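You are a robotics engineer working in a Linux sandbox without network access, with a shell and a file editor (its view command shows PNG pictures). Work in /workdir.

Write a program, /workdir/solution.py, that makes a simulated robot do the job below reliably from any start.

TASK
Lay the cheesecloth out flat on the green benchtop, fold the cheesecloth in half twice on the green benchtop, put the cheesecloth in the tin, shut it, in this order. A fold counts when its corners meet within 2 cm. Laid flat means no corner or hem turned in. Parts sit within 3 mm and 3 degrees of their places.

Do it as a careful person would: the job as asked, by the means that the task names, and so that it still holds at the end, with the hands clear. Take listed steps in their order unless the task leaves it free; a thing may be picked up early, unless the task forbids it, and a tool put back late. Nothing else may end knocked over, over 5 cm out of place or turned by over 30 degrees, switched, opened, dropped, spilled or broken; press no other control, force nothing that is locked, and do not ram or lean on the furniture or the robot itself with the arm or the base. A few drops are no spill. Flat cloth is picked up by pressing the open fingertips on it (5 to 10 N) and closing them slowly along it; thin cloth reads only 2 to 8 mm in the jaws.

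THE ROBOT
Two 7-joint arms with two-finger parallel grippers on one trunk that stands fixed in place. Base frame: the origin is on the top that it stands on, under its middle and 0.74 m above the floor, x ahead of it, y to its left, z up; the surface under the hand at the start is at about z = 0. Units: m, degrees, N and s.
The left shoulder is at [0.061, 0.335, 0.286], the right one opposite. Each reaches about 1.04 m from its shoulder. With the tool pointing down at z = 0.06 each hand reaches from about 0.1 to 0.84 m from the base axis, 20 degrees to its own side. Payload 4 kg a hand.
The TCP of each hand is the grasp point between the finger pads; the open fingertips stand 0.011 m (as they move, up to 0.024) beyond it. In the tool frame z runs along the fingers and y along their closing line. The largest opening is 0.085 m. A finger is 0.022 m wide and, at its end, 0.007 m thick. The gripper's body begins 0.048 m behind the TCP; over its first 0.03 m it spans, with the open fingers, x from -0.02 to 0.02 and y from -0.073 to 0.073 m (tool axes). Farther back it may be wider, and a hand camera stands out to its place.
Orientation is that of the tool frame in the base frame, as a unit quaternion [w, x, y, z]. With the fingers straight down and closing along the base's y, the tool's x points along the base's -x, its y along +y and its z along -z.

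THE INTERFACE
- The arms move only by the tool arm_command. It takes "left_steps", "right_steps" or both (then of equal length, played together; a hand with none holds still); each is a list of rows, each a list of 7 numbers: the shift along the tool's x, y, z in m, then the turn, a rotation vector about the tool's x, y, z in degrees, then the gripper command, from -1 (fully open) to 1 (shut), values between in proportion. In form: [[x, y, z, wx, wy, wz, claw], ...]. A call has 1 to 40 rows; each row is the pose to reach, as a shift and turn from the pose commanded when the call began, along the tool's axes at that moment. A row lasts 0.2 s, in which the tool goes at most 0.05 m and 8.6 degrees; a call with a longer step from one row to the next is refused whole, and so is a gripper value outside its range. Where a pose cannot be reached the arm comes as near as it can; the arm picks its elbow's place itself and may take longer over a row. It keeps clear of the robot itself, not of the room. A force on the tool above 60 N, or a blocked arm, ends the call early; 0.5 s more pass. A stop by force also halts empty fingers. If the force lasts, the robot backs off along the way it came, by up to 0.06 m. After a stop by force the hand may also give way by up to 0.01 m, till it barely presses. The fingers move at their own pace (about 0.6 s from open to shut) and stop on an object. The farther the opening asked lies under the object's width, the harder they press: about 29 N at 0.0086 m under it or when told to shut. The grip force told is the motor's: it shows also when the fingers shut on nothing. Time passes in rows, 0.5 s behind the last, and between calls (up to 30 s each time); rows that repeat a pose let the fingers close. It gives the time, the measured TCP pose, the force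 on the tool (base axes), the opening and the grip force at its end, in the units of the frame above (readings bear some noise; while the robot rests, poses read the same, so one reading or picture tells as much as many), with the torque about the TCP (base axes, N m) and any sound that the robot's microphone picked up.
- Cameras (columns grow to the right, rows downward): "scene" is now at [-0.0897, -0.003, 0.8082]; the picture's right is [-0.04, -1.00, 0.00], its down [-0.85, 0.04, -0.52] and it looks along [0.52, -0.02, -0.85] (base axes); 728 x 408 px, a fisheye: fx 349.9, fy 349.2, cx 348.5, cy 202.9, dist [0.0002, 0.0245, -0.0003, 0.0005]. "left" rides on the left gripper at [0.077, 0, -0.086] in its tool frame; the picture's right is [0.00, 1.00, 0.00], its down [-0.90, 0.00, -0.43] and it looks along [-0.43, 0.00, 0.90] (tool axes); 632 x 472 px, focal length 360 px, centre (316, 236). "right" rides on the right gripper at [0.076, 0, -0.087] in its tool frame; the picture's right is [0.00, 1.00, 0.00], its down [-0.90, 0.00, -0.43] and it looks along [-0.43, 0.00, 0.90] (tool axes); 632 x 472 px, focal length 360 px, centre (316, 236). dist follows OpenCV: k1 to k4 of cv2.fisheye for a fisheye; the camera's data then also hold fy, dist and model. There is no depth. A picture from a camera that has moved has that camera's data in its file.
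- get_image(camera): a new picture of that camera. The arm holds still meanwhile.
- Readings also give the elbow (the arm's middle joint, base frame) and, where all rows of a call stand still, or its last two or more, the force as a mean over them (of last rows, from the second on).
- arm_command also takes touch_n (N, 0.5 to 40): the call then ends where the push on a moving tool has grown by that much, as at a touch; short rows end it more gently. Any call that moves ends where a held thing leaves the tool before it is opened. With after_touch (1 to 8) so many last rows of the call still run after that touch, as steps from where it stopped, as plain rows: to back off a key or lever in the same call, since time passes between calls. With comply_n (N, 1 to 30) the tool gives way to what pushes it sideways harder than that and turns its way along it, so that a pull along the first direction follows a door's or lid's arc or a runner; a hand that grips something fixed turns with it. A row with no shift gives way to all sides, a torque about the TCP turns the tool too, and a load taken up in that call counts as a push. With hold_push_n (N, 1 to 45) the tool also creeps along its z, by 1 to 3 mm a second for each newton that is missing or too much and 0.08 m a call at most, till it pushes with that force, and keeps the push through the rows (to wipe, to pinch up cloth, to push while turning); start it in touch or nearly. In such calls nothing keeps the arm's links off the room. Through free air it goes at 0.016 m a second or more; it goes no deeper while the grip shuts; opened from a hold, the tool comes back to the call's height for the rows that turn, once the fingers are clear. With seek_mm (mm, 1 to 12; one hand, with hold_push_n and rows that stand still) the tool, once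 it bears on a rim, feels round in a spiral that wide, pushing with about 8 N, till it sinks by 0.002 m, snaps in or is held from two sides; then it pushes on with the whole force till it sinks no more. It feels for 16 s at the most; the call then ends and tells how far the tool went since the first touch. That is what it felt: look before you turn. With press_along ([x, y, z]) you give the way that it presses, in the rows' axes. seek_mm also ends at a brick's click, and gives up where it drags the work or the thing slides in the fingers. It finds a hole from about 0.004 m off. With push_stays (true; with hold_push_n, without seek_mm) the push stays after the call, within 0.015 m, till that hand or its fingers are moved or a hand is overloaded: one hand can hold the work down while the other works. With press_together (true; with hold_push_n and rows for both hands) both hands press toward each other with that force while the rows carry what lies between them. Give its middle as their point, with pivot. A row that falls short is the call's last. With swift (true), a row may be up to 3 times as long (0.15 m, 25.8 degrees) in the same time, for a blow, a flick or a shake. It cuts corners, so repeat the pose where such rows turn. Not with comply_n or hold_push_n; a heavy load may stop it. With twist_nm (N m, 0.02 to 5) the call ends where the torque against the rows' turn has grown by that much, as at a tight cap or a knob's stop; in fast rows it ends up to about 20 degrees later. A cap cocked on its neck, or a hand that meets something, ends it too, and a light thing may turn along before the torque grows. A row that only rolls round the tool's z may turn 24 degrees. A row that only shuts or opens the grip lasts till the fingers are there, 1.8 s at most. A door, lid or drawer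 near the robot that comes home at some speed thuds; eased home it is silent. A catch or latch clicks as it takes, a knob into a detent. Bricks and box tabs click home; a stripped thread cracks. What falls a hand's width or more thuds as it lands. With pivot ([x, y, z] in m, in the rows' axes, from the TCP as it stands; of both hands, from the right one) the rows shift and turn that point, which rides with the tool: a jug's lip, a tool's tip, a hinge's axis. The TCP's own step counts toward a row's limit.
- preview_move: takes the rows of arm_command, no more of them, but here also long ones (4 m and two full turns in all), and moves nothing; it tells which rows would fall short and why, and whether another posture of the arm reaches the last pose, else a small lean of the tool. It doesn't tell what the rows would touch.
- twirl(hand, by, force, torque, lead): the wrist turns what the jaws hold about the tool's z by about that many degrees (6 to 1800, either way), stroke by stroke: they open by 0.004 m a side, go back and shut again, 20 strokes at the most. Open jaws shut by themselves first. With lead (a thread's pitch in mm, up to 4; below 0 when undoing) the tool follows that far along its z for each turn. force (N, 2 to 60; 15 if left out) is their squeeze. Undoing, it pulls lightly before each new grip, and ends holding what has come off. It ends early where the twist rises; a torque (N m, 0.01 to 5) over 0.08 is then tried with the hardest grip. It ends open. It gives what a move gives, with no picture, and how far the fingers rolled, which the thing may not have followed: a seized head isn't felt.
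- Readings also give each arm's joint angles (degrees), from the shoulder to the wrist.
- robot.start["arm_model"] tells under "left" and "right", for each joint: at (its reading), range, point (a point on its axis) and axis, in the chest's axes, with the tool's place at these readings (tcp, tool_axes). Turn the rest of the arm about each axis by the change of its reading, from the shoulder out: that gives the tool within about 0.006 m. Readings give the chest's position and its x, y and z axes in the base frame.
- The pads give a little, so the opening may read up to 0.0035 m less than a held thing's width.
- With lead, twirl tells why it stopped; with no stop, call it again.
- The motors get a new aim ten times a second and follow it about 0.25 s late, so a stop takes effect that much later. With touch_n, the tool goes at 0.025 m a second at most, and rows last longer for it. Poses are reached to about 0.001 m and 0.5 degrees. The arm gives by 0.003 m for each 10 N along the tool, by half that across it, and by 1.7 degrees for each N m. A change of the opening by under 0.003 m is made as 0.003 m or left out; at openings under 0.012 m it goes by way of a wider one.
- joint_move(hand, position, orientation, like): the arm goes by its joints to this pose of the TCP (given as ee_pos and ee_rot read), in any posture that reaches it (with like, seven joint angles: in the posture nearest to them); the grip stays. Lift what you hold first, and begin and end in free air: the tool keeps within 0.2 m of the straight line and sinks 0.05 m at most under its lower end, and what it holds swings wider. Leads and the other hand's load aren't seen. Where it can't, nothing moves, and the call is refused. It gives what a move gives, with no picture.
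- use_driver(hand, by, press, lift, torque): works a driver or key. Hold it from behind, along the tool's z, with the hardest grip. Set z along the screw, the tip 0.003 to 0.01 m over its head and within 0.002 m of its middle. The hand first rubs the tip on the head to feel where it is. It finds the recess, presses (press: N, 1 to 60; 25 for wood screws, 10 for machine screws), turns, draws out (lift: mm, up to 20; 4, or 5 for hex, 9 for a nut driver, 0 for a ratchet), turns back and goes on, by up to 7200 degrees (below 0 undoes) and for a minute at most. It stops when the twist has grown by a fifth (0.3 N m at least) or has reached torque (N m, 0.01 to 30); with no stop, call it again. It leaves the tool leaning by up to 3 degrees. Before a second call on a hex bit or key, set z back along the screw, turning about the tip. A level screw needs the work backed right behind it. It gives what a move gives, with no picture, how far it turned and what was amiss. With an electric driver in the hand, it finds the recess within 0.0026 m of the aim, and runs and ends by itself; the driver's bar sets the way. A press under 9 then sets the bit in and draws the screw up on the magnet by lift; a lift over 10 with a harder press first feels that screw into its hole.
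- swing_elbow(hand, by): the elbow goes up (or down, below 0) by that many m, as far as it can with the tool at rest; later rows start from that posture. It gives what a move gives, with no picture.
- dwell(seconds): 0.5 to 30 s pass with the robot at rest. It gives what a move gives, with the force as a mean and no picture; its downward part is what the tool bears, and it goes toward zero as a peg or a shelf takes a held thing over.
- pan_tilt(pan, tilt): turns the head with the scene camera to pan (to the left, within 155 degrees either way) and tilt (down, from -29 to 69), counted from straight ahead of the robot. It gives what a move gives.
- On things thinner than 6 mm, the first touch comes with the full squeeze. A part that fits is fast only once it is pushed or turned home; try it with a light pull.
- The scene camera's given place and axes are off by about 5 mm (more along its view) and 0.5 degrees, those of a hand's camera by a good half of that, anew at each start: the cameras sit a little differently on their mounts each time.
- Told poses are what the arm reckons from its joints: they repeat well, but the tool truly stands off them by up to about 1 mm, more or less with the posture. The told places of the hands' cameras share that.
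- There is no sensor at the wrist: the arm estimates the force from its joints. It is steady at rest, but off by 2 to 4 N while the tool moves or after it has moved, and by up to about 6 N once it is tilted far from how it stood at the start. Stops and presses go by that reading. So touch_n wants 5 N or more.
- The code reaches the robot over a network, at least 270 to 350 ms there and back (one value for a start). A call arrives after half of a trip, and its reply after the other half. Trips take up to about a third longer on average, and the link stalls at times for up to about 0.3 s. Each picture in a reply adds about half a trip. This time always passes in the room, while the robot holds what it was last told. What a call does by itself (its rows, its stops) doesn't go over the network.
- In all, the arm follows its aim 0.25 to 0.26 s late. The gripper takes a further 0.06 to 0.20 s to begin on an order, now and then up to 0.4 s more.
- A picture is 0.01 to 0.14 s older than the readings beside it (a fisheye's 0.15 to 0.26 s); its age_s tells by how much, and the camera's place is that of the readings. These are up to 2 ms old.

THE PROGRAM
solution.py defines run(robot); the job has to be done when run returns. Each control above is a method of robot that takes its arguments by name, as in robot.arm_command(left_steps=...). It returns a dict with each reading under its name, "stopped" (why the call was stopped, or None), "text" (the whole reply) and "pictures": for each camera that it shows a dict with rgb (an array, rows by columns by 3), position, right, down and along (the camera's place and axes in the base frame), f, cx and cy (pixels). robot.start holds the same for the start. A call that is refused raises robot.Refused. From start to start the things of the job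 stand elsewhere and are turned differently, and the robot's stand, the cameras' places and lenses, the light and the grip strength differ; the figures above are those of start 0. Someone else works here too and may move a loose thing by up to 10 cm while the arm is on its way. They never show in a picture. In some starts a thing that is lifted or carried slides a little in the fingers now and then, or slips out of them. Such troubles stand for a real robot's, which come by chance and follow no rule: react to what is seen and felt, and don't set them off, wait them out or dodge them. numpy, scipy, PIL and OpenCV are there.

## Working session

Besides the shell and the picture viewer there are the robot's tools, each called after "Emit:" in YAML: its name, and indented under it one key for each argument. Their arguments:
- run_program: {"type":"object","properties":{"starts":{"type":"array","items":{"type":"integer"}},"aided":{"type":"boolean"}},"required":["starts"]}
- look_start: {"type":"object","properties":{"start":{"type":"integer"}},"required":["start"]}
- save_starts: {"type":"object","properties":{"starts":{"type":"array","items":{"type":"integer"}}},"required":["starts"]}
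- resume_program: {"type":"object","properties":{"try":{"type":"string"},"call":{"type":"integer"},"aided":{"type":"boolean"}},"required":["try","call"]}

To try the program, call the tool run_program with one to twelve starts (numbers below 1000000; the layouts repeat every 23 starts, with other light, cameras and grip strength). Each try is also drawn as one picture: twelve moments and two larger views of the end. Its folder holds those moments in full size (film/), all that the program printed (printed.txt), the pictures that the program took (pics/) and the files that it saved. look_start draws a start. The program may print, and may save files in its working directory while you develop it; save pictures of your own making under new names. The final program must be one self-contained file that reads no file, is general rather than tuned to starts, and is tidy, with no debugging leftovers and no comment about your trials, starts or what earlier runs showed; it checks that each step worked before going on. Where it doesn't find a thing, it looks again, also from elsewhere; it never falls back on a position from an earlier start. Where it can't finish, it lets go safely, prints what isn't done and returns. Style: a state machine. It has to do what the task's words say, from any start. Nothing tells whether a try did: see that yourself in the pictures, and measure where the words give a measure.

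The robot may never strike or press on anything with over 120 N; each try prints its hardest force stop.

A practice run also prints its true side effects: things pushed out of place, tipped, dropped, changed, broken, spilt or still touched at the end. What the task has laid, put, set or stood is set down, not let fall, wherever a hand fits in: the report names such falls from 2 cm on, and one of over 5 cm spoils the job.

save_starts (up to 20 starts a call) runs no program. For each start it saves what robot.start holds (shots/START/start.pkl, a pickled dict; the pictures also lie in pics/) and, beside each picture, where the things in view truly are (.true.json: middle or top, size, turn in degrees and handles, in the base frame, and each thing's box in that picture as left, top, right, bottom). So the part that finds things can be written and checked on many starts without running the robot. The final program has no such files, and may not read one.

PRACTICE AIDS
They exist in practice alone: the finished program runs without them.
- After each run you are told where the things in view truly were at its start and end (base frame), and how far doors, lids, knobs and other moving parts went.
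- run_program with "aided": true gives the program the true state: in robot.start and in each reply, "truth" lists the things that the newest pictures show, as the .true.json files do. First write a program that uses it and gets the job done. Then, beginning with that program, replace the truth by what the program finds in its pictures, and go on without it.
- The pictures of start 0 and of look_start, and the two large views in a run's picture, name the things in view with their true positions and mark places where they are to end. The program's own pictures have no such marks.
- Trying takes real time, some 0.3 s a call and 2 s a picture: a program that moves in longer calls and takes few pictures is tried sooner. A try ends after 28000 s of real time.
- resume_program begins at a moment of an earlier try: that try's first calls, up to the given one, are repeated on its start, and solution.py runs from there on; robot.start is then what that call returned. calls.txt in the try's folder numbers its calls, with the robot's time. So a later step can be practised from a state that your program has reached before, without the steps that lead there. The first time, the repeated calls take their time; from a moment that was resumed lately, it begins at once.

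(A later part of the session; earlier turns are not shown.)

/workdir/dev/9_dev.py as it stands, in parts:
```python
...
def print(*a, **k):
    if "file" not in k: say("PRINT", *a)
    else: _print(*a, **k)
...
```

View /tmp/m.png

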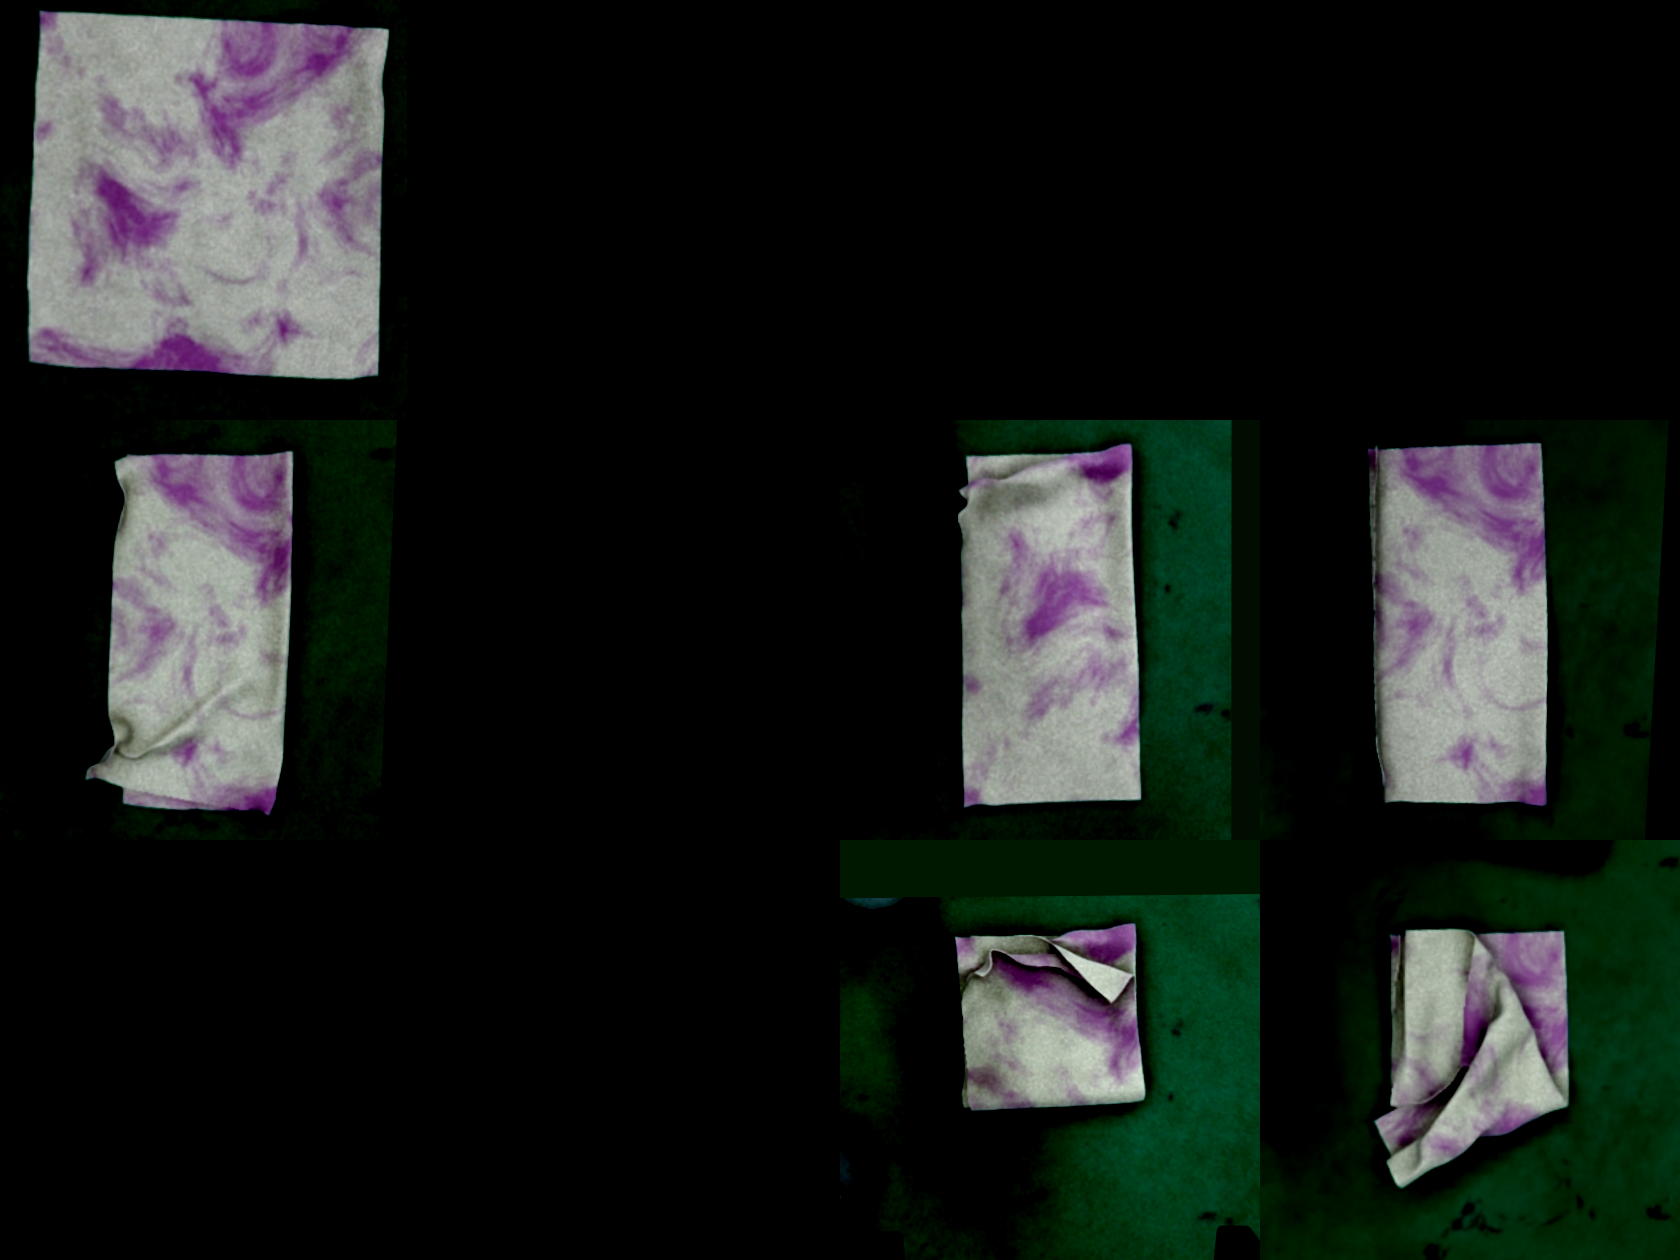

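Emit:
run_program:
  starts: [0,1,2,3,4,5,6,7,8,9,10,11]
  aided: true

```text
start 0: the program ran to its end; ended at 874 s after 332 calls; force stops 0; side effects: none; picture: runs/086_start0/film.png
truly, at the start (base frame, m): cheesecloth middle [0.363, -0.005, 0.021], its own corners [[0.33, -0.099, 0.001], [0.294, 0.02, 0.001], [0.263, 0.051, 0.03], [0.48, -0.039, 0.001]], 25% lying open; green benchtop top [0.28, -0.05, 0.0], turned -90.0 degrees; cloth tin top [0.351, 0.32, 0.004], turned 64.0 degrees; tin middle [0.351, 0.32, 0.023], turned 64.0 degrees; blue tin lid middle [0.354, -0.369, 0.022], turned -25.0 degrees
truly, at the end (base frame, m): cheesecloth middle [0.43, -0.103, 0.002], its own corners [[0.585, 0.085, 0.009], [0.594, -0.227, 0.01], [0.275, -0.291, 0.001], [0.244, 0.059, 0.001]], 96% lying open; green benchtop top [0.28, -0.05, 0.0], turned -90.0 degrees; cloth tin top [0.351, 0.32, 0.004], turned 64.0 degrees; tin middle [0.351, 0.32, 0.023], turned 64.0 degrees; blue tin lid middle [0.361, -0.461, 0.022], turned 1.0 degrees

start 1: the program ran to its end; ended at 598 s after 219 calls; force stops 0; side effects: none; picture: runs/086_start1/film.png
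truly, at the start (base frame, m): cheesecloth middle [0.416, -0.023, 0.02], its own corners [[0.339, -0.086, 0.001], [0.355, 0.043, 0.001], [0.379, 0.076, 0.038], [0.511, -0.107, 0.001]], 27% lying open; green benchtop top [0.28, -0.05, 0.0], turned -90.0 degrees; cloth tin top [0.3, 0.342, 0.004], turned -75.0 degrees; tin middle [0.3, 0.342, 0.023], turned -75.0 degrees; blue tin lid middle [0.43, -0.336, 0.022], turned 11.0 degrees
truly, at the end (base frame, m): green benchtop top [0.28, -0.05, 0.0], turned -90.0 degrees; cloth tin top [0.3, 0.342, 0.004], turned -75.0 degrees; tin middle [0.3, 0.342, 0.023], turned -75.0 degrees; blue tin lid middle [0.3, 0.342, 0.059], turned 15.0 degrees

start 2: the program ran to its end; ended at 909 s after 315 calls; force stops 0; side effects: none; picture: runs/086_start2/film.png
truly, at the start (base frame, m): cheesecloth middle [0.336, 0.224, 0.02], its own corners [[0.254, 0.161, 0.001], [0.264, 0.288, 0.001], [0.283, 0.318, 0.037], [0.417, 0.129, 0.001]], 28% lying open; green benchtop top [0.18, 0.25, 0.0], turned -90.0 degrees; cloth tin top [0.262, 0.541, 0.004], turned -98.0 degrees; tin middle [0.262, 0.541, 0.023], turned -98.0 degrees; blue tin lid middle [0.224, -0.03, 0.022], turned 95.0 degrees
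truly, at the end (base frame, m): cheesecloth middle [0.285, 0.186, 0.014], its own corners [[0.307, 0.297, 0.001], [0.248, 0.155, 0.001], [0.181, 0.12, 0.012], [0.457, 0.175, 0.002]], 41% lying open; green benchtop top [0.18, 0.25, 0.0], turned -90.0 degrees; cloth tin top [0.262, 0.541, 0.004], turned -98.0 degrees; tin middle [0.262, 0.541, 0.023], turned -98.0 degrees; blue tin lid middle [-0.035, 0.627, 0.022], turned 92.0 degrees

start 3: the program ran to its end; ended at 895 s after 327 calls; force stops 0; side effects: none; picture: runs/086_start3/film.png
truly, at the start (base frame, m): cheesecloth middle [0.419, 0.119, 0.02], its own corners [[0.321, 0.127, 0.001], [0.421, 0.192, 0.001], [0.472, 0.219, 0.04], [0.395, -0.003, 0.001]], 26% lying open; green benchtop top [0.304, 0.191, 0.0], turned -135.0 degrees; cloth tin top [0.625, 0.396, 0.004], turned -166.0 degrees; tin middle [0.625, 0.396, 0.023], turned -166.0 degrees; blue tin lid middle [0.193, -0.098, 0.022], turned 140.0 degrees
truly, at the end (base frame, m): cheesecloth middle [0.301, 0.322, 0.02], its own corners [[0.251, 0.281, 0.001], [0.275, 0.237, 0.001], [0.206, 0.269, 0.005], [0.282, 0.331, 0.001]], 18% lying open; green benchtop top [0.304, 0.191, 0.0], turned -135.0 degrees; cloth tin top [0.625, 0.396, 0.004], turned -166.0 degrees; tin middle [0.625, 0.396, 0.023], turned -166.0 degrees; blue tin lid middle [0.523, 0.707, 0.022], turned 134.0 degrees

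start 4: the program ran to its end; ended at 919 s after 340 calls; force stops 0; side effects: none; picture: runs/086_start4/film.png
truly, at the start (base frame, m): cheesecloth middle [0.474, -0.049, 0.021], its own corners [[0.415, -0.137, 0.001], [0.412, -0.01, 0.001], [0.412, 0.079, 0.007], [0.553, -0.136, 0.002]], 29% lying open; green benchtop top [0.28, -0.05, 0.0], turned -90.0 degrees; cloth tin top [0.433, 0.358, 0.004], turned 179.0 degrees; tin middle [0.433, 0.358, 0.023], turned 179.0 degrees; blue tin lid middle [0.324, -0.34, 0.022], turned 112.0 degrees
truly, at the end (base frame, m): cheesecloth middle [0.467, 0.054, 0.013], its own corners [[0.325, -0.011, 0.002], [0.491, 0.032, 0.001], [0.422, 0.02, 0.025], [0.441, -0.107, 0.013]], 31% lying open; green benchtop top [0.28, -0.05, 0.0], turned -90.0 degrees; cloth tin top [0.433, 0.358, 0.004], turned 179.0 degrees; tin middle [0.433, 0.358, 0.023], turned 179.0 degrees; blue tin lid middle [0.302, -0.405, 0.022], turned 115.0 degrees

start 5: the program ran to its end; ended at 929 s after 341 calls; force stops 0; side effects: none; picture: runs/086_start5/film.png
truly, at the start (base frame, m): cheesecloth middle [0.413, 0.042, 0.019], its own corners [[0.349, -0.036, 0.001], [0.357, 0.082, 0.001], [0.363, 0.103, 0.026], [0.517, -0.047, 0.001]], 27% lying open; green benchtop top [0.23, 0.0, 0.0], turned -90.0 degrees; cloth tin top [0.345, 0.309, 0.004], turned 10.0 degrees; tin middle [0.345, 0.309, 0.023], turned 10.0 degrees; blue tin lid middle [0.323, -0.327, 0.022], turned 78.0 degrees
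truly, at the end (base frame, m): cheesecloth middle [0.36, -0.071, 0.002], its own corners [[0.534, -0.239, 0.014], [0.195, -0.248, 0.001], [0.182, 0.101, 0.006], [0.527, 0.097, 0.009]], 96% lying open; green benchtop top [0.23, 0.0, 0.0], turned -90.0 degrees; cloth tin top [0.345, 0.309, 0.004], turned 10.0 degrees; tin middle [0.345, 0.309, 0.023], turned 10.0 degrees; blue tin lid middle [0.303, -0.449, 0.022], turned 90.0 degrees

start 6: the program ran to its end; ended at 598 s after 225 calls; force stops 0; side effects: none; picture: runs/086_start6/film.png
truly, at the start (base frame, m): cheesecloth middle [0.412, -0.067, 0.022], its own corners [[0.345, -0.144, 0.001], [0.352, -0.025, 0.001], [0.364, 0.033, 0.038], [0.54, -0.143, 0.002]], 29% lying open; green benchtop top [0.28, -0.05, 0.0], turned -90.0 degrees; cloth tin top [0.417, 0.288, 0.004], turned 81.0 degrees; tin middle [0.417, 0.288, 0.023], turned 81.0 degrees; blue tin lid middle [0.353, -0.403, 0.022], turned -30.0 degrees
truly, at the end (base frame, m): green benchtop top [0.28, -0.05, 0.0], turned -90.0 degrees; tin middle [0.417, 0.288, 0.023], turned 81.0 degrees; blue tin lid middle [0.417, 0.287, 0.059], turned -9.0 degrees

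start 7: the program ran to its end; ended at 858 s after 301 calls; force stops 0; side effects: none; picture: runs/086_start7/film.png
truly, at the start (base frame, m): cheesecloth middle [0.356, -0.048, 0.021], its own corners [[0.264, -0.091, 0.001], [0.32, 0.015, 0.002], [0.35, 0.002, 0.007], [0.423, -0.158, 0.003]], 27% lying open; green benchtop top [0.18, -0.05, 0.0], turned -90.0 degrees; cloth tin top [0.307, 0.31, 0.004], turned 176.0 degrees; tin middle [0.307, 0.31, 0.023], turned 176.0 degrees; blue tin lid middle [0.326, -0.388, 0.022], turned -131.0 degrees
truly, at the end (base frame, m): cheesecloth middle [0.387, -0.009, 0.011], its own corners [[0.385, 0.15, 0.002], [0.242, -0.068, 0.003], [0.236, -0.077, 0.001], [0.404, 0.084, 0.014]], 34% lying open; green benchtop top [0.18, -0.05, 0.0], turned -90.0 degrees; cloth tin top [0.307, 0.31, 0.004], turned 176.0 degrees; tin middle [0.307, 0.31, 0.023], turned 176.0 degrees; blue tin lid middle [0.337, -0.433, 0.022], turned -90.0 degrees

start 8: the program ran to its end; ended at 967 s after 375 calls; force stops 0; side effects: none; picture: runs/086_start8/film.png
truly, at the start (base frame, m): cheesecloth middle [0.412, 0.101, 0.019], its own corners [[0.308, 0.094, 0.001], [0.407, 0.176, 0.001], [0.436, 0.22, 0.019], [0.42, -0.017, 0.001]], 28% lying open; green benchtop top [0.304, 0.191, 0.0], turned -135.0 degrees; cloth tin top [0.646, 0.325, 0.004], turned 158.0 degrees; tin middle [0.646, 0.325, 0.023], turned 158.0 degrees; blue tin lid middle [0.222, -0.107, 0.022], turned 41.0 degrees
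truly, at the end (base frame, m): cheesecloth middle [0.443, 0.018, 0.007], its own corners [[0.554, 0.213, 0.002], [0.267, 0.057, 0.009], [0.359, -0.175, 0.04], [0.561, 0.074, 0.012]], 62% lying open; green benchtop top [0.304, 0.191, 0.0], turned -135.0 degrees; cloth tin top [0.646, 0.325, 0.004], turned 158.0 degrees; tin middle [0.646, 0.325, 0.023], turned 158.0 degrees; blue tin lid middle [0.397, 0.546, 0.022], turned 44.0 degrees

start 9: the program ran to its end; ended at 333 s after 129 calls; force stops 0; side effects: none; picture: runs/086_start9/film.png
truly, at the start (base frame, m): cheesecloth middle [0.466, -0.089, 0.02], its own corners [[0.385, -0.145, 0.001], [0.417, -0.026, 0.001], [0.441, 0.015, 0.042], [0.51, -0.183, 0.001]], 24% lying open; green benchtop top [0.28, -0.05, 0.0], turned -90.0 degrees; cloth tin top [0.42, 0.331, 0.004], turned 64.0 degrees; tin middle [0.42, 0.331, 0.023], turned 64.0 degrees; blue tin lid middle [0.35, -0.44, 0.022], turned -51.0 degrees
truly, at the end (base frame, m): cheesecloth middle [0.394, 0.28, 0.017], its own corners [[0.352, 0.256, 0.005], [0.318, 0.292, 0.025], [0.356, 0.167, 0.001], [0.376, 0.155, 0.002]], 25% lying open; green benchtop top [0.28, -0.05, 0.0], turned -90.0 degrees; cloth tin top [0.42, 0.331, 0.004], turned 64.0 degrees; tin middle [0.42, 0.331, 0.023], turned 64.0 degrees; blue tin lid middle [0.292, -0.475, 0.022], turned -90.0 degrees

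start 10: the program ran to its end; ended at 932 s after 363 calls; force stops 0; side effects: none; picture: runs/086_start10/film.png
truly, at the start (base frame, m): cheesecloth middle [0.435, 0.119, 0.02], its own corners [[0.332, 0.121, 0.001], [0.426, 0.202, 0.001], [0.478, 0.223, 0.049], [0.409, 0.016, 0.015]], 26% lying open; green benchtop top [0.304, 0.191, 0.0], turned -135.0 degrees; cloth tin top [0.648, 0.409, 0.004], turned 9.0 degrees; tin middle [0.648, 0.409, 0.023], turned 9.0 degrees; blue tin lid middle [0.201, -0.156, 0.022], turned -42.0 degrees
truly, at the end (base frame, m): cheesecloth middle [0.35, 0.008, 0.002], its own corners [[0.59, 0.064, 0.002], [0.422, -0.201, 0.013], [0.12, -0.038, 0.021], [0.305, 0.185, 0.001]], 93% lying open; green benchtop top [0.304, 0.191, 0.0], turned -135.0 degrees; cloth tin top [0.648, 0.409, 0.004], turned 9.0 degrees; tin middle [0.648, 0.409, 0.023], turned 9.0 degrees; blue tin lid middle [0.538, 0.728, 0.022], turned -49.0 degrees

start 11: the program ran to its end; ended at 904 s after 320 calls; force stops 0; side effects: none; picture: runs/086_start11/film.png
truly, at the start (base frame, m): cheesecloth middle [0.429, 0.009, 0.021], its own corners [[0.347, -0.05, 0.001], [0.359, 0.076, 0.001], [0.39, 0.068, 0.042], [0.477, -0.09, 0.001]], 24% lying open; green benchtop top [0.28, -0.05, 0.0], turned -90.0 degrees; cloth tin top [0.39, 0.426, 0.004], turned 6.0 degrees; tin middle [0.39, 0.426, 0.023], turned 6.0 degrees; blue tin lid middle [0.314, -0.289, 0.022], turned -175.0 degrees
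truly, at the end (base frame, m): green benchtop top [0.28, -0.05, 0.0], turned -90.0 degrees; tin middle [0.391, 0.426, 0.023], turned 6.0 degrees; blue tin lid middle [0.392, 0.425, 0.059], turned -174.0 degrees
```

```bash
cd /workdir; python3 dev/tr.py 086; grep -H TINMOVED runs/086_*/log.txt
```

```text
0: [25%] s [97%] 
    F1 o2.9,1.9 [p16,25 c0] F2 o6.0 [K30/26 c382] unfold [p34,15] s [p19,15] s [p57,32] s [93%] s [100%] iron [100% c0] 
    F1 o2.9,1.9 [p3,22 c5] F2 o2.9 [K61/61 c2820] brush [K74/73 c1470] unfold s [K102/102] s [p51,24] s [p81,69] s [41%] s <spread: empty> [42%] s [76%] s [96%] iron [96% c0] iron [96% c0] s t=873.7 END 96%
1: [27%] s [81%] s [98%] 
    F1 o2.1,2.1 [p1,5 c0] F2 o4.8 [K19/17 c10] stow o9.9 h:p55,76 r:p56,76 tin [p56,76 c1451] take_out [p63,61 c3572] s [64%] s [98%] 
    F1 o2.1,2.1 [p12,10 c20] F2 o3.7 [K13/12 c295] stow o3.7 h:K20/20 r:K22/21 tin [K22/21 c917] bring_lid <bring_lid: the knob is not between the fingers> bring_lid bring_lid shut check_lid finish <Done: the cloth is folded twice and lies in the shut tin.> t=597.4 END K22/21
2: [28%] s [42%] s [45%] s [47%] s <spread: slip> [37%] s [44%] s [34%] s [p98,19] s [51%] s [85%] s [98%] s [97%] s [92%] s [97%] 
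    F1 o2.0,3.5 [p37,16 c20] F2 o10.3 [K45/45 c1021] brush [K49/49 c217] iron [K52/52 c258] unfold [53%] s [72%] s <spread: slip> t=908.7 END 41%
3: [26%] s [68%] s [84%] s [74%] s [84%] s <spread: slip> [39%] s [p83,96] s [98%] 
    F1 o2.1,1.6 [p5,3 c0] F2 o4.4 [K21/13 c180] stow o9.9 h:28% r:28% tin [28% c2568] take_out [p45,49 c3419] s [33%] s [p57,94] s [69%] s [95%] 
    F1 o2.1,2.3 [p16,2 c0] F2 o3.2 [K39/36 c1734] brush [K33/31 c1796] unfold [p30,95] s <spread: slip> t=895.0 END K98/98
4: <make_room: the knob is not between the fingers> [28%] s [62%] s [96%] 
    F1 o1.5,1.9 [p3,4 c98] F2 o3.7 [K26/20 c91] unfold [37%] s [91%] s [94%] s [98%] 
    F1 o1.9,1.9 [p3,6 c0] F2 o6.8 [K18/13 c16] stow o9.9 h:p50,12 r:p50,11 tin [p50,11 c1552] take_out [p67,16 c1864] s [63%] s [79%] s [96%] 
    F1 o1.5,1.9 [p9,8 c0] F2 o3.7 [K29/29 c505] iron [K17/16 c116] stow o8.7 h:p63,39 r:p63,39 tin [p63,39 c1088] take_out <take_out: empty> tin [p65,39 c1582] take_out t=919.3 END 31%
5: <make_room: the knob is not between the fingers> [27%] s [45%] s [80%] s [82%] s [98%] 
    F1 o2.4,1.6 [p6,7 c0] F2 o8.0 [31% c2727] unfold [30%] s [40%] s [94%] 
    F1 o1.6,2.4 [p19,6 c0] F2 o2.4 [32% c2724] unfold [42%] s [95%] s <spread: slip> [K104/100] s <spread: empty> [K106/105] s [37%] s [46%] s [95%] s <spread: empty> [94%] s t=928.4 END 96%
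6: [28%] s [84%] s [98%] 
    F1 o2.0,1.7 [p2,9 c12] F2 o6.5 [K18/16 c0] stow o10.5 h:p20,56 r:p21,55 tin [p21,55 c1445] take_out [p63,57 c2428] s [45%] s [90%] s [96%] 
    F1 o2.0,1.7 [p4,9 c0] F2 o6.5 [K23/17 c0] stow o6.5 h:K39/37 r:K39/37 tin [K39/37 c18] bring_lid bring_lid shut check_lid finish <Done: the cloth is folded twice and lies in the shut tin.> t=598.0 END K39/37
7: [27%] s [53%] s [43%] s [55%] s [62%] s [50%] s [57%] s [63%] s [66%] s [68%] s [37%] s [57%] s [97%] s [96%] 
    F1 o1.9,1.9 [p11,2 c0] F2 o3.2 [K87/85 c1088] brush [K87/85 c924] brush [K81/77 c900] unfold s [K64/64] s [p10,26] s [K51/50] s t=858.1 END p69,11
8: <make_room: the fingers met something at the knob> [28%] s [84%] s [95%] s [94%] s [98%] iron [99% c0] iron [99% c2] s [94%] s [99%] iron [99% c13] 
    F1 o2.1,2.1 [p6,4 c56] F2 o5.3 [K35/25 c28] stow o10.1 h:p49,24 r:p48,25 tin [p48,24 c3228] take_out [21% c839] s <spread: slip> [38%] s <spread: slip> [38%] s <spread: empty> [38%] s <spread: empty> [37%] s [44%] s [53%] s <spread: slip> [33%] s t=966.9 END 62%
9: <make_room: the knob is not between the fingers> [24%] s [92%] s [99%] 
    F1 o2.0,2.0 [p7,7 c0] F2 o7.3 [K20/17 c31] stow o10.6 h:p54,32 r:p53,33 tin [p53,33 c3044] take_out <take_out: empty> [p53,23 c222] s <Stopped, as the cloth is out of reach. Not done: lay the clo> t=332.7 END p53,23
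10: [26%] s [79%] s <spread: slip> [35%] s [54%] s <spread: empty> [53%] s [76%] s [97%] 
    F1 o2.3,1.2 <fold_once: slip> [p26,18 c0] iron [p27,18 c0] iron [p27,18 c0] s [90%] s [86%] s [81%] s [88%] s [84%] s [87%] s <spread: empty> [86%] s [92%] s <spread: slip> [32%] s [30%] s [49%] s t=931.8 END 93%
11: [24%] s [88%] s [98%] 
    F1 o1.5,1.5 [p4,2 c139] F2 o6.5 [K20/19 c0] stow o8.0 h:p50,75 r:p51,75 tin [p51,75 c1995] take_out [p66,89 c820] s [p78,59] s [98%] 
    F1 o1.3,2.5 [p17,16 c130] F2 o4.5 [K18/12 c235] stow o9.2 h:p47,69 r:p44,69 tin [p44,69 c4573] take_out [28% c3797] s [53%] s [71%] s [78%] s [96%] 
    F1 o2.0,2.0 [p13,11 c9] F2 o6.5 [K33/24 c62] stow o3.2 h:K44/37 r:K44/37 tin [K44/37 c1517] bring_lid bring_lid shut t=903.5 END K44/37
```

```bash
cd /workdir; cat dev/pick.py; python3 - <<'E'
import glob,cv2,numpy as np,re
ims=[]
for d in sorted(glob.glob('/workdir/runs/086_*'), key=lambda s:int(s.split('start')[-1])):
    for f in sorted(glob.glob(d+'/v*_tin.png')):
        n=int(f.split('/v')[-1][:2]); g=d+'/v%02d_cloth.png'%(n-1)
        a=cv2.imread(g); b=cv2.imread(f)
        if a is None: continue
        a=cv2.resize(a[130:430,130:430],(260,260)); b=cv2.resize(b[40:340,40:340],(260,260))
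        b=np.uint8(np.clip((np.float32(b)-120)*2.2,0,255))
        cv2.putText(a,d.split('start')[-1],(5,20),0,.7,(255,255,255),2); ims.append(np.hstack([a,b]))
while len(ims)%3: ims.append(ims[0]*0)
cv2.imwrite('/tmp/m.png',np.vstack([np.hstack(ims[i:i+3]) for i in range(0,len(ims),3)]))
E
python3 dev/tr.py 074 | grep -o "\[K[0-9/]* c[0-9]*\] [^]]*stow.*" | cut -c1-200; grep -h "VARY stow" runs/074_*/log.txt | sort | uniq -c
```

```text
import sys, cv2, numpy as np, glob, re
# pick.py RUN state cell ncols offsets(comma) [crop] : pictures after that state
run, kind, W, N = sys.argv[1], sys.argv[2], int(sys.argv[3]), int(sys.argv[4]); offs=[int(x) for x in sys.argv[5].split(',')]; crop=int(sys.argv[6]) if len(sys.argv)>6 else 0
cells=[]
for d in sorted(glob.glob('/workdir/runs/%s_*'%run), key=lambda s:int(s.split('start')[-1])):
    n=0
    for l in open(d+'/log.txt'):
        if l.startswith('  TRUE'): n+=1
        if l.startswith('STATE '+kind):
            fs=sorted(glob.glob(d+'/v*.png'))
            for o in offs:
                im=np.zeros((W,W,3),np.uint8)
                if 0<=n-1+o<len(fs):
                    im=cv2.imread(fs[n-1+o]); k=(len(im)-crop)//2 if crop else 0
                    im=cv2.resize(im[k:len(im)-k,k:len(im)-k] if k>0 else im,(W,W),interpolation=cv2.INTER_AREA)
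                    cv2.putText(im,d.split('start')[-1]+':'+fs[n-1+o].split('/')[-1][1:3],(3,14),0,0.45,(0,255,255),1)
                cells.append(im)
cells+=[np.zeros((W,W,3),np.uint8)]*(-len(cells)%N)
cv2.imwrite('/tmp/m.png',np.vstack([np.hstack(cells[k:k+N]) for k in range(0,len(cells),N)]))
[K26/23 c0] {Cf} stow o3.2 h:p26,30 r:p26,32 t=671.8 END p26,32
[K17/12 c177] {Df} stow o9.9 h:15% r:16% t=645.2 END 16%
[K19/16 c409] {K} stow o2.7 h:p31,35 r:p31,22 tin [p31,22 c2006] take_out [p93,28 c1495] s [48%] s [65%] s [95%] {A} 
[K19/15 c25] {Df} stow o3.6 h:17% r:20% tin [20% c2450] take_out [21% c1111] s [35%] s [60%] s [44%] s [51%] s <spread: slip> [38%] s t=580.5 END 26%
[K17/12 c0] {Dn} stow o3.7 h:K37/27 r:K25/24 tin [K25/24 c0] take_out [K41/41 c690] s [p20,26] s [p57,11] s [33%] s [91%] s [97%] {C} 
      1   VARY stow {'tag': 'Cf', 'shares': (0.45,), 'bite': 0.04, 'STOW_SIDE': 1, 'STOW_FLIP': True, 'push': 7, 'tilt': 1.5, 'rock': 4}
      2   VARY stow {'tag': 'Df', 'shares': (0.45,), 'bite': 0.04, 'STOW_SIDE': 0, 'STOW_FLIP': True, 'push': 7, 'tilt': 1.5, 'rock': 4}
      1   VARY stow {'tag': 'Dn', 'shares': (0.45,), 'bite': 0.04, 'STOW_SIDE': 0, 'STOW_FLIP': False, 'push': 7, 'tilt': 1.5, 'rock': 4}
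      1   VARY stow {'tag': 'K', 'shares': (0,), 'bite': 0.05, 'STOW_FLIP': False, 'push': 7, 'tilt': 1.5, 'rock': 4}[ WARN:0@0.059] global loadsave.cpp:275 findDecoder imread_('/workdir/runs/086_start4/v21_cloth.png'): can't open/read file: check file path/integrity
```

View /tmp/m.png

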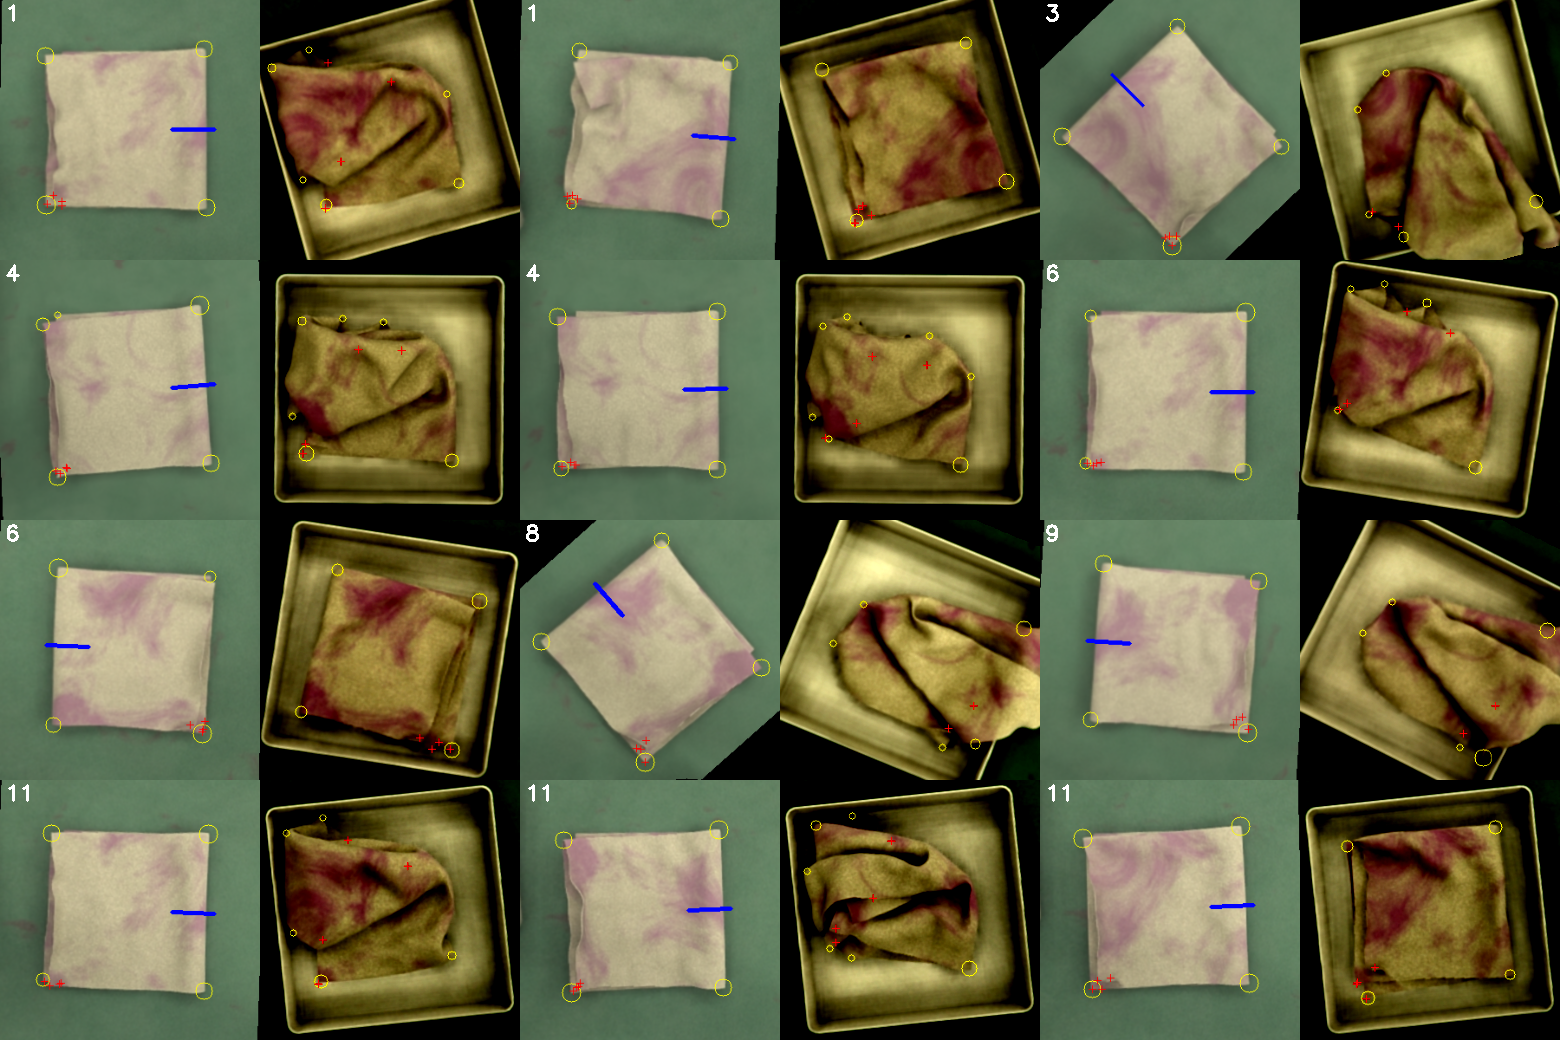

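```bash
cd /workdir; python3 - <<'E'
import glob,re,json,numpy as np
def C(l): return np.array(json.JSONDecoder().raw_decode(l[l.index('{"own'):])[0]['own_corners'])*1000
for d in sorted(glob.glob('/workdir/runs/0[5-8]*_*'), key=lambda s:(s.split('_start')[0],int(s.split('start')[-1]))):
    try: L=open(d+'/log.txt').read().split('\n')
    except: continue
    if d.split('/')[-1].startswith('086'): continue
    for i,l in enumerate(L):
        if l.startswith('STATE stow'):
            try:
                j=next((k for k in range(i+1,len(L)) if L[k].startswith('STATE')),len(L)); blk=L[i:j]
                b=C([x for x in L[:i] if x.startswith(('  TRUE','  PATTED'))][-1]); T=[x for x in L[j:j+14] if x.startswith('  TRUE')]; R=[x for x in blk if x.startswith('  RELEASED')]
                r=C((T or R)[0]); K=lambda r:'%d/%d'%(np.linalg.norm(r[:,None]-r[None],axis=2).max(),np.linalg.norm((r[:,None]-r[None])[...,:2],axis=2).max())
                P=[x for x in blk if 'PINCH' in x]; p=eval(P[0][7:])[0] if P else None
                u=np.array([np.cos(np.radians(p[2])),np.sin(np.radians(p[2]))]) if p else np.zeros(2); o=np.argsort(b[:,2])
                print(d.split('/')[-1],K(b),'->',K(r),'z',b[o,2].astype(int),'ahead',((b[o,:2]-np.array(p[1])*1000)@u).astype(int) if p else '',[x.split()[1] for x in blk if 'OPENING' in x], re.findall(r"hold_push_n': (\d+)",' '.join(blk))[:1], 'D',np.linalg.norm(r[o]-np.median(r,axis=0),axis=1).astype(int))
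            except Exception as e: pass
E
```

```text
057_start0 26/23 -> 258/258 z [ 1  7 10 22] ahead [-18 -24 -30 -11] [] ['14'] D [253   5   6   8]
057_start1 13/9 -> 286/285 z [ 1  3 12 12] ahead [-25 -27 -25 -30] [] ['14'] D [146 138 140 139]
057_start2 95/95 -> 247/246 z [ 1  7  9 17] ahead [-39 -35  38 -36] [] ['14'] D [166  81 174  80]
057_start3 20/14 -> 47/45 z [ 1  9 17 18] ahead [-33 -29 -21 -31] [] ['14'] D [39  9  6  9]
057_start4 23/22 -> 250/250 z [1 6 6 6] ahead [-33 -23 -25 -23] [] ['14'] D [125 121 121 125]
057_start5 20/19 -> 90/90 z [1 1 7 8] ahead [-24 -23 -30 -36] [] ['14'] D [32 76 11  7]
057_start8 35/29 -> 248/247 z [ 1  2 19 22] ahead [-30 -22 -35 -17] [] ['14'] D [240   7  10  12]
057_start9 30/13 -> 26/22 z [ 1  6 21 30] ahead [-42 -43 -34 -35] [] ['14'] D [18 11  7 14]
057_start10 15/9 -> 20/12 z [ 6  7 10 20] ahead [-33 -29 -37 -30] [] ['14'] D [ 5  4  6 16]
057_start11 16/14 -> 249/249 z [1 2 6 9] ahead [-33 -33 -34 -24] [] ['14'] D [141 106 107 108]
057_start11 47/47 -> 47/30 z [ 5 11 11 23] ahead [ -8 -45 -45 -39] [] ['14'] D [27  2  2 38]
067_start1 12/8 -> 20/13 z [ 1  3 11 12] ahead [-35 -37 -39 -35] [] ['14'] D [ 5  3  9 15]
068_start1 12/8 -> 17/15 z [ 1  3 11 12] ahead [-49 -52 -54 -49] [] ['14'] D [10  3  9  5]
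069_start9 30/13 -> 246/246 z [ 1  6 21 30] ahead [-39 -41 -31 -33] [] ['14'] D [242  15   3  19]
070_start9 30/13 -> 23/21 z [ 1  6 21 30] ahead [-55 -56 -46 -48] [] ['14'] D [ 6 16  4 15]
071_start0 22/22 -> 28/27 z [1 5 6 7] ahead [-55 -49 -62 -41] [] ['14'] D [17  7 14 12]
071_start1 17/17 -> 30/29 z [1 3 5 6] ahead [-52 -54 -60 -52] [] ['14'] D [15  8 13 15]
071_start2 18/18 -> 42/42 z [1 3 3 8] ahead [-57 -58 -58 -55] [] ['14'] D [22  5 19  7]
071_start9 87/87 -> 81/81 z [1 5 5 6] ahead [-55 -42 -61  25] [] ['14'] D [12 16 20 61]
071_start11 30/30 -> 34/34 z [ 2  3  7 10] ahead [-57 -39 -44 -53] [] ['14'] D [ 8 11  8 24]
072_start14 28/28 -> 30/30 z [1 1 3 9] ahead [-36 -43 -28 -39] [] ['14'] D [12 14 16 12]
074_start1 26/23 -> 323/323 z [ 1  5  5 19] ahead [-27 -15 -31 -37] ['3.2'] ['7'] D [154 143 137 168]
074_start4 17/12 -> 161/160 z [ 2  9 17 17] ahead [-33 -33 -32 -24] ['9.9'] ['7'] D [ 29   9  20 148]
074_start11 19/16 -> 130/127 z [ 1  4  4 18] ahead [-36 -43 -31 -36] ['2.7'] ['7'] D [69 57 70 62]
074_start12 19/15 -> 145/145 z [ 1  3  4 20] ahead [-36 -29 -35 -37] ['3.6'] ['7'] D [101  73  38  45]
074_start20 17/12 -> 25/24 z [ 1  3 13 13] ahead [-39 -37 -31 -33] ['3.7'] ['7'] D [18 12  9  7]
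075_start0 67/67 -> 85/85 z [ 1  3 18 19] ahead [-51 -53 -50  -1] ['3.1'] ['12'] D [53 25 33 28]
075_start1 23/19 -> 24/15 z [ 6  9 13 22] ahead [-41 -44 -44 -25] ['4.4'] ['14'] D [12  8  7 15]
075_start2 13/10 -> 18/18 z [ 1  2 10 11] ahead [-70 -75 -77 -69] ['5.9'] ['12'] D [ 6 10 10  9]
075_start4 47/26 -> 39/37 z [ 1  7 10 45] ahead [-35 -42 -26 -18] ['3.7'] ['14'] D [21 17 10 25]
075_start9 24/15 -> 52/28 z [ 1  3 17 22] ahead [-66 -72 -69 -57] ['5.6'] ['12'] D [13 14 15 39]
075_start10 27/27 -> 34/19 z [ 2  3  7 15] ahead [-55 -54 -45 -52] ['4.3'] ['12'] D [ 7  9 12 28]
075_start13 30/28 -> 105/104 z [ 1  5  5 14] ahead [-34 -42 -23 -33] ['3.2'] ['14'] D [82  5  5 24]
075_start15 17/14 -> 36/36 z [ 1  3 11 13] ahead [-68 -66 -70 -56] ['5.3'] ['12'] D [30 10  8 16]
078_start9 28/23 -> 20/10 z [ 1  3  9 21] ahead [12  2  0  0] ['6.9'] ['10'] D [ 9  3  3 13]
083_start20 91/91 -> 223/223 z [ 1  5  7 16] ahead  ['2.8'] ['10'] D [ 84 142  80  80]
084_start8 25/22 -> 247/247 z [ 1  3  6 17] ahead  ['4.0'] ['10'] D [241   4   6   9]
084_start11 29/23 -> 21/18 z [ 1  3 11 20] ahead  ['3.5'] ['10'] D [11  4  4  9]
084_start13 16/15 -> 82/82 z [ 1  1  3 12] ahead  ['3.2'] ['10'] D [ 4 78  9 12]
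084_start14 30/18 -> 265/264 z [ 1  2 15 26] ahead  ['4.0'] ['10'] D [249   9  16  25]
084_start16 19/16 -> 50/49 z [ 9 11 19 20] ahead  ['3.7'] ['10'] D [45  4  3 10]
085_start20 96/96 -> 48/47 z [ 1  5  6 15] ahead  ['3.2'] ['16'] D [23 26  5  8]
```

```bash
cd /workdir; python3 - <<'E'
import glob,cv2,numpy as np,re
ims=[]
for d in ['068_start1','070_start9','071_start0','071_start1','071_start2','071_start11','072_start14','075_start1','075_start2','075_start9','075_start10','075_start15']:
    d='/workdir/runs/'+d
    for f in sorted(glob.glob(d+'/v*_tin.png'))[:1]:
        n=int(f.split('/v')[-1][:2]); g=d+'/v%02d_cloth.png'%(n-1)
        a=cv2.imread(g); b=cv2.imread(f)
        if a is None: continue
        a=cv2.resize(a[130:430,130:430],(260,260)); b=cv2.resize(b[40:340,40:340],(260,260))
        b=np.uint8(np.clip((np.float32(b)-120)*2.2,0,255))
        cv2.putText(a,d.split('/')[-1].replace('start',''),(5,20),0,.7,(255,255,255),2); ims.append(np.hstack([a,b]))
while len(ims)%3: ims.append(ims[0]*0)
cv2.imwrite('/tmp/m.png',np.vstack([np.hstack(ims[i:i+3]) for i in range(0,len(ims),3)]))
E
grep -h "VARY stow" runs/075_*/log.txt | sort | uniq -c; python3 dev/tr.py 075 -f | grep -o "\[K[0-9/]*\[\[[^ ]* c[0-9]*\] [^]]*stow.*" | cut -c1-420
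```

```text
      3   VARY stow {'tag': 'K50', 'shares': (0,), 'bite': 0.05, 'tilt': 3, 'push': 14, 'sweep': 0.02}
      2   VARY stow {'tag': 'K64', 'shares': (0,), 'bite': 0.064, 'tilt': 3, 'push': 12, 'sweep': 0.035}
      3   VARY stow {'tag': 'K78', 'shares': (0,), 'bite': 0.078, 'tilt': 2.5, 'push': 12, 'sweep': 0.045}
[K67/67[[0,-48,19],[5,19,18],[-4,15,3],[-2,14,1]] c679] {K64} stow o3.1 h:K75/69[[-6,-14,22],[26,18,33],[14,14,17],[-33,-18,5]] r:K85/85[[-13,-14,25],[25,28,16],[14,26,5],[-25,-40,5]] tin [K85/85[[-13,-14,25],[25,28,16],[14,26,5],[-25,-40,5]] c465] take_out [37% c2113] s [91%] s [97%] 
[K23/19[[-3,0,6],[9,10,22],[-2,-6,13],[-3,-5,9]] c116] {K50} stow o4.4 h:K23/12[[-8,3,22],[2,0,40],[3,-2,42],[2,-2,28]] r:K24/15[[-3,1,6],[1,9,29],[0,-5,25],[1,-6,11]] tin [K24/15[[-3,1,6],[1,9,29],[0,-5,25],[1,-6,11]] c111] take_out [23% c1976] s [28%] s <spread: slip> t=393.9 END 35%
[K13/10[[-1,5,1],[-2,-1,2],[-1,-5,10],[4,2,11]] c209] {K78} stow o5.9 h:K10/4[[-1,2,14],[1,-1,14],[1,-2,21],[-1,0,24]] r:K18/18[[6,4,5],[10,2,5],[-6,-7,6],[-8,0,10]] t=502.9 END K18/18[[6,4,5],[10,2,5],[-6,-7,6],[-8,0,10]]
[K47/26[[-8,2,1],[10,8,45],[0,-16,7],[-1,7,10]] c54] {K50} stow o3.7 h:K60/42[[-24,7,5],[10,-4,53],[14,-9,23],[0,6,25]] r:K39/37[[-8,18,5],[-4,-12,31],[12,-14,5],[0,7,11]] t=508.7 END K39/37[[-8,18,5],[-4,-12,31],[12,-14,5],[0,7,11]]
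[K24/15[[8,-5,22],[-2,-2,1],[-6,3,3],[0,4,17]] c135] {K78} stow o5.6 h:K49/9[[0,-2,62],[-3,-1,13],[-3,-1,16],[6,3,36]] r:K52/28[[1,-7,58],[-4,3,7],[-10,10,18],[13,-6,20]] tin [K52/28[[1,-7,58],[-4,3,7],[-10,10,18],[13,-6,20]] c302] take_out [p82,96 c530] s <spread: slip> [K108/99[[-10,8,1],[38,36,60],[-26,-40,17],[-1,-3,2]]] s [K101/99[[-2,42,5],[12,-38,36],[24,-42,22],[-35,38,1]]] s <spread: slip> t=455.6 END 28%
[K27/27[[3,1,15],[15,-5,7],[-12,1,3],[-5,3,2]] c0] {K64} stow o4.3 h:K46/20[[-5,0,60],[11,-8,28],[-5,4,22],[-2,2,14]] r:K34/19[[1,1,39],[9,-6,12],[-5,8,9],[-6,-3,5]] tin [K34/19[[1,1,39],[9,-6,12],[-5,8,9],[-6,-3,5]] c77] take_out [35% c2831] s [60%] s [97%] t=428.9 END 97%
[K30/28[[-14,-2,5],[5,-9,5],[11,12,14],[-1,0,1]] c96] {K50} stow o3.2 h:K96/89[[4,12,22],[8,15,18],[20,23,42],[-32,-50,5]] r:K105/104[[3,18,14],[8,10,10],[10,36,21],[-22,-63,5]] tin [K105/104[[3,18,14],[8,10,10],[10,36,21],[-22,-63,5]] c314] take_out [p92,72 c3463] s [28%] s t=446.1 END 39%
[K17/14[[-4,-3,3],[0,7,11],[7,-6,13],[-2,2,1]] c667] {K78} stow o5.3 h:K44/11[[-6,-1,18],[5,2,31],[1,-1,59],[0,0,15]] r:K36/36[[-7,11,5],[6,8,17],[-4,5,27],[5,-23,5]] t=434.5 END K36/36[[-7,11,5],[6,8,17],[-4,5,27],[5,-23,5]][ WARN:0@0.008] global loadsave.cpp:275 findDecoder imread_('/workdir/runs/068_start1/v05_cloth.png'): can't open/read file: check file path/integrity
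[ WARN:0@0.014] global loadsave.cpp:275 findDecoder imread_('/workdir/runs/070_start9/v05_cloth.png'): can't open/read file: check file path/integrity
```

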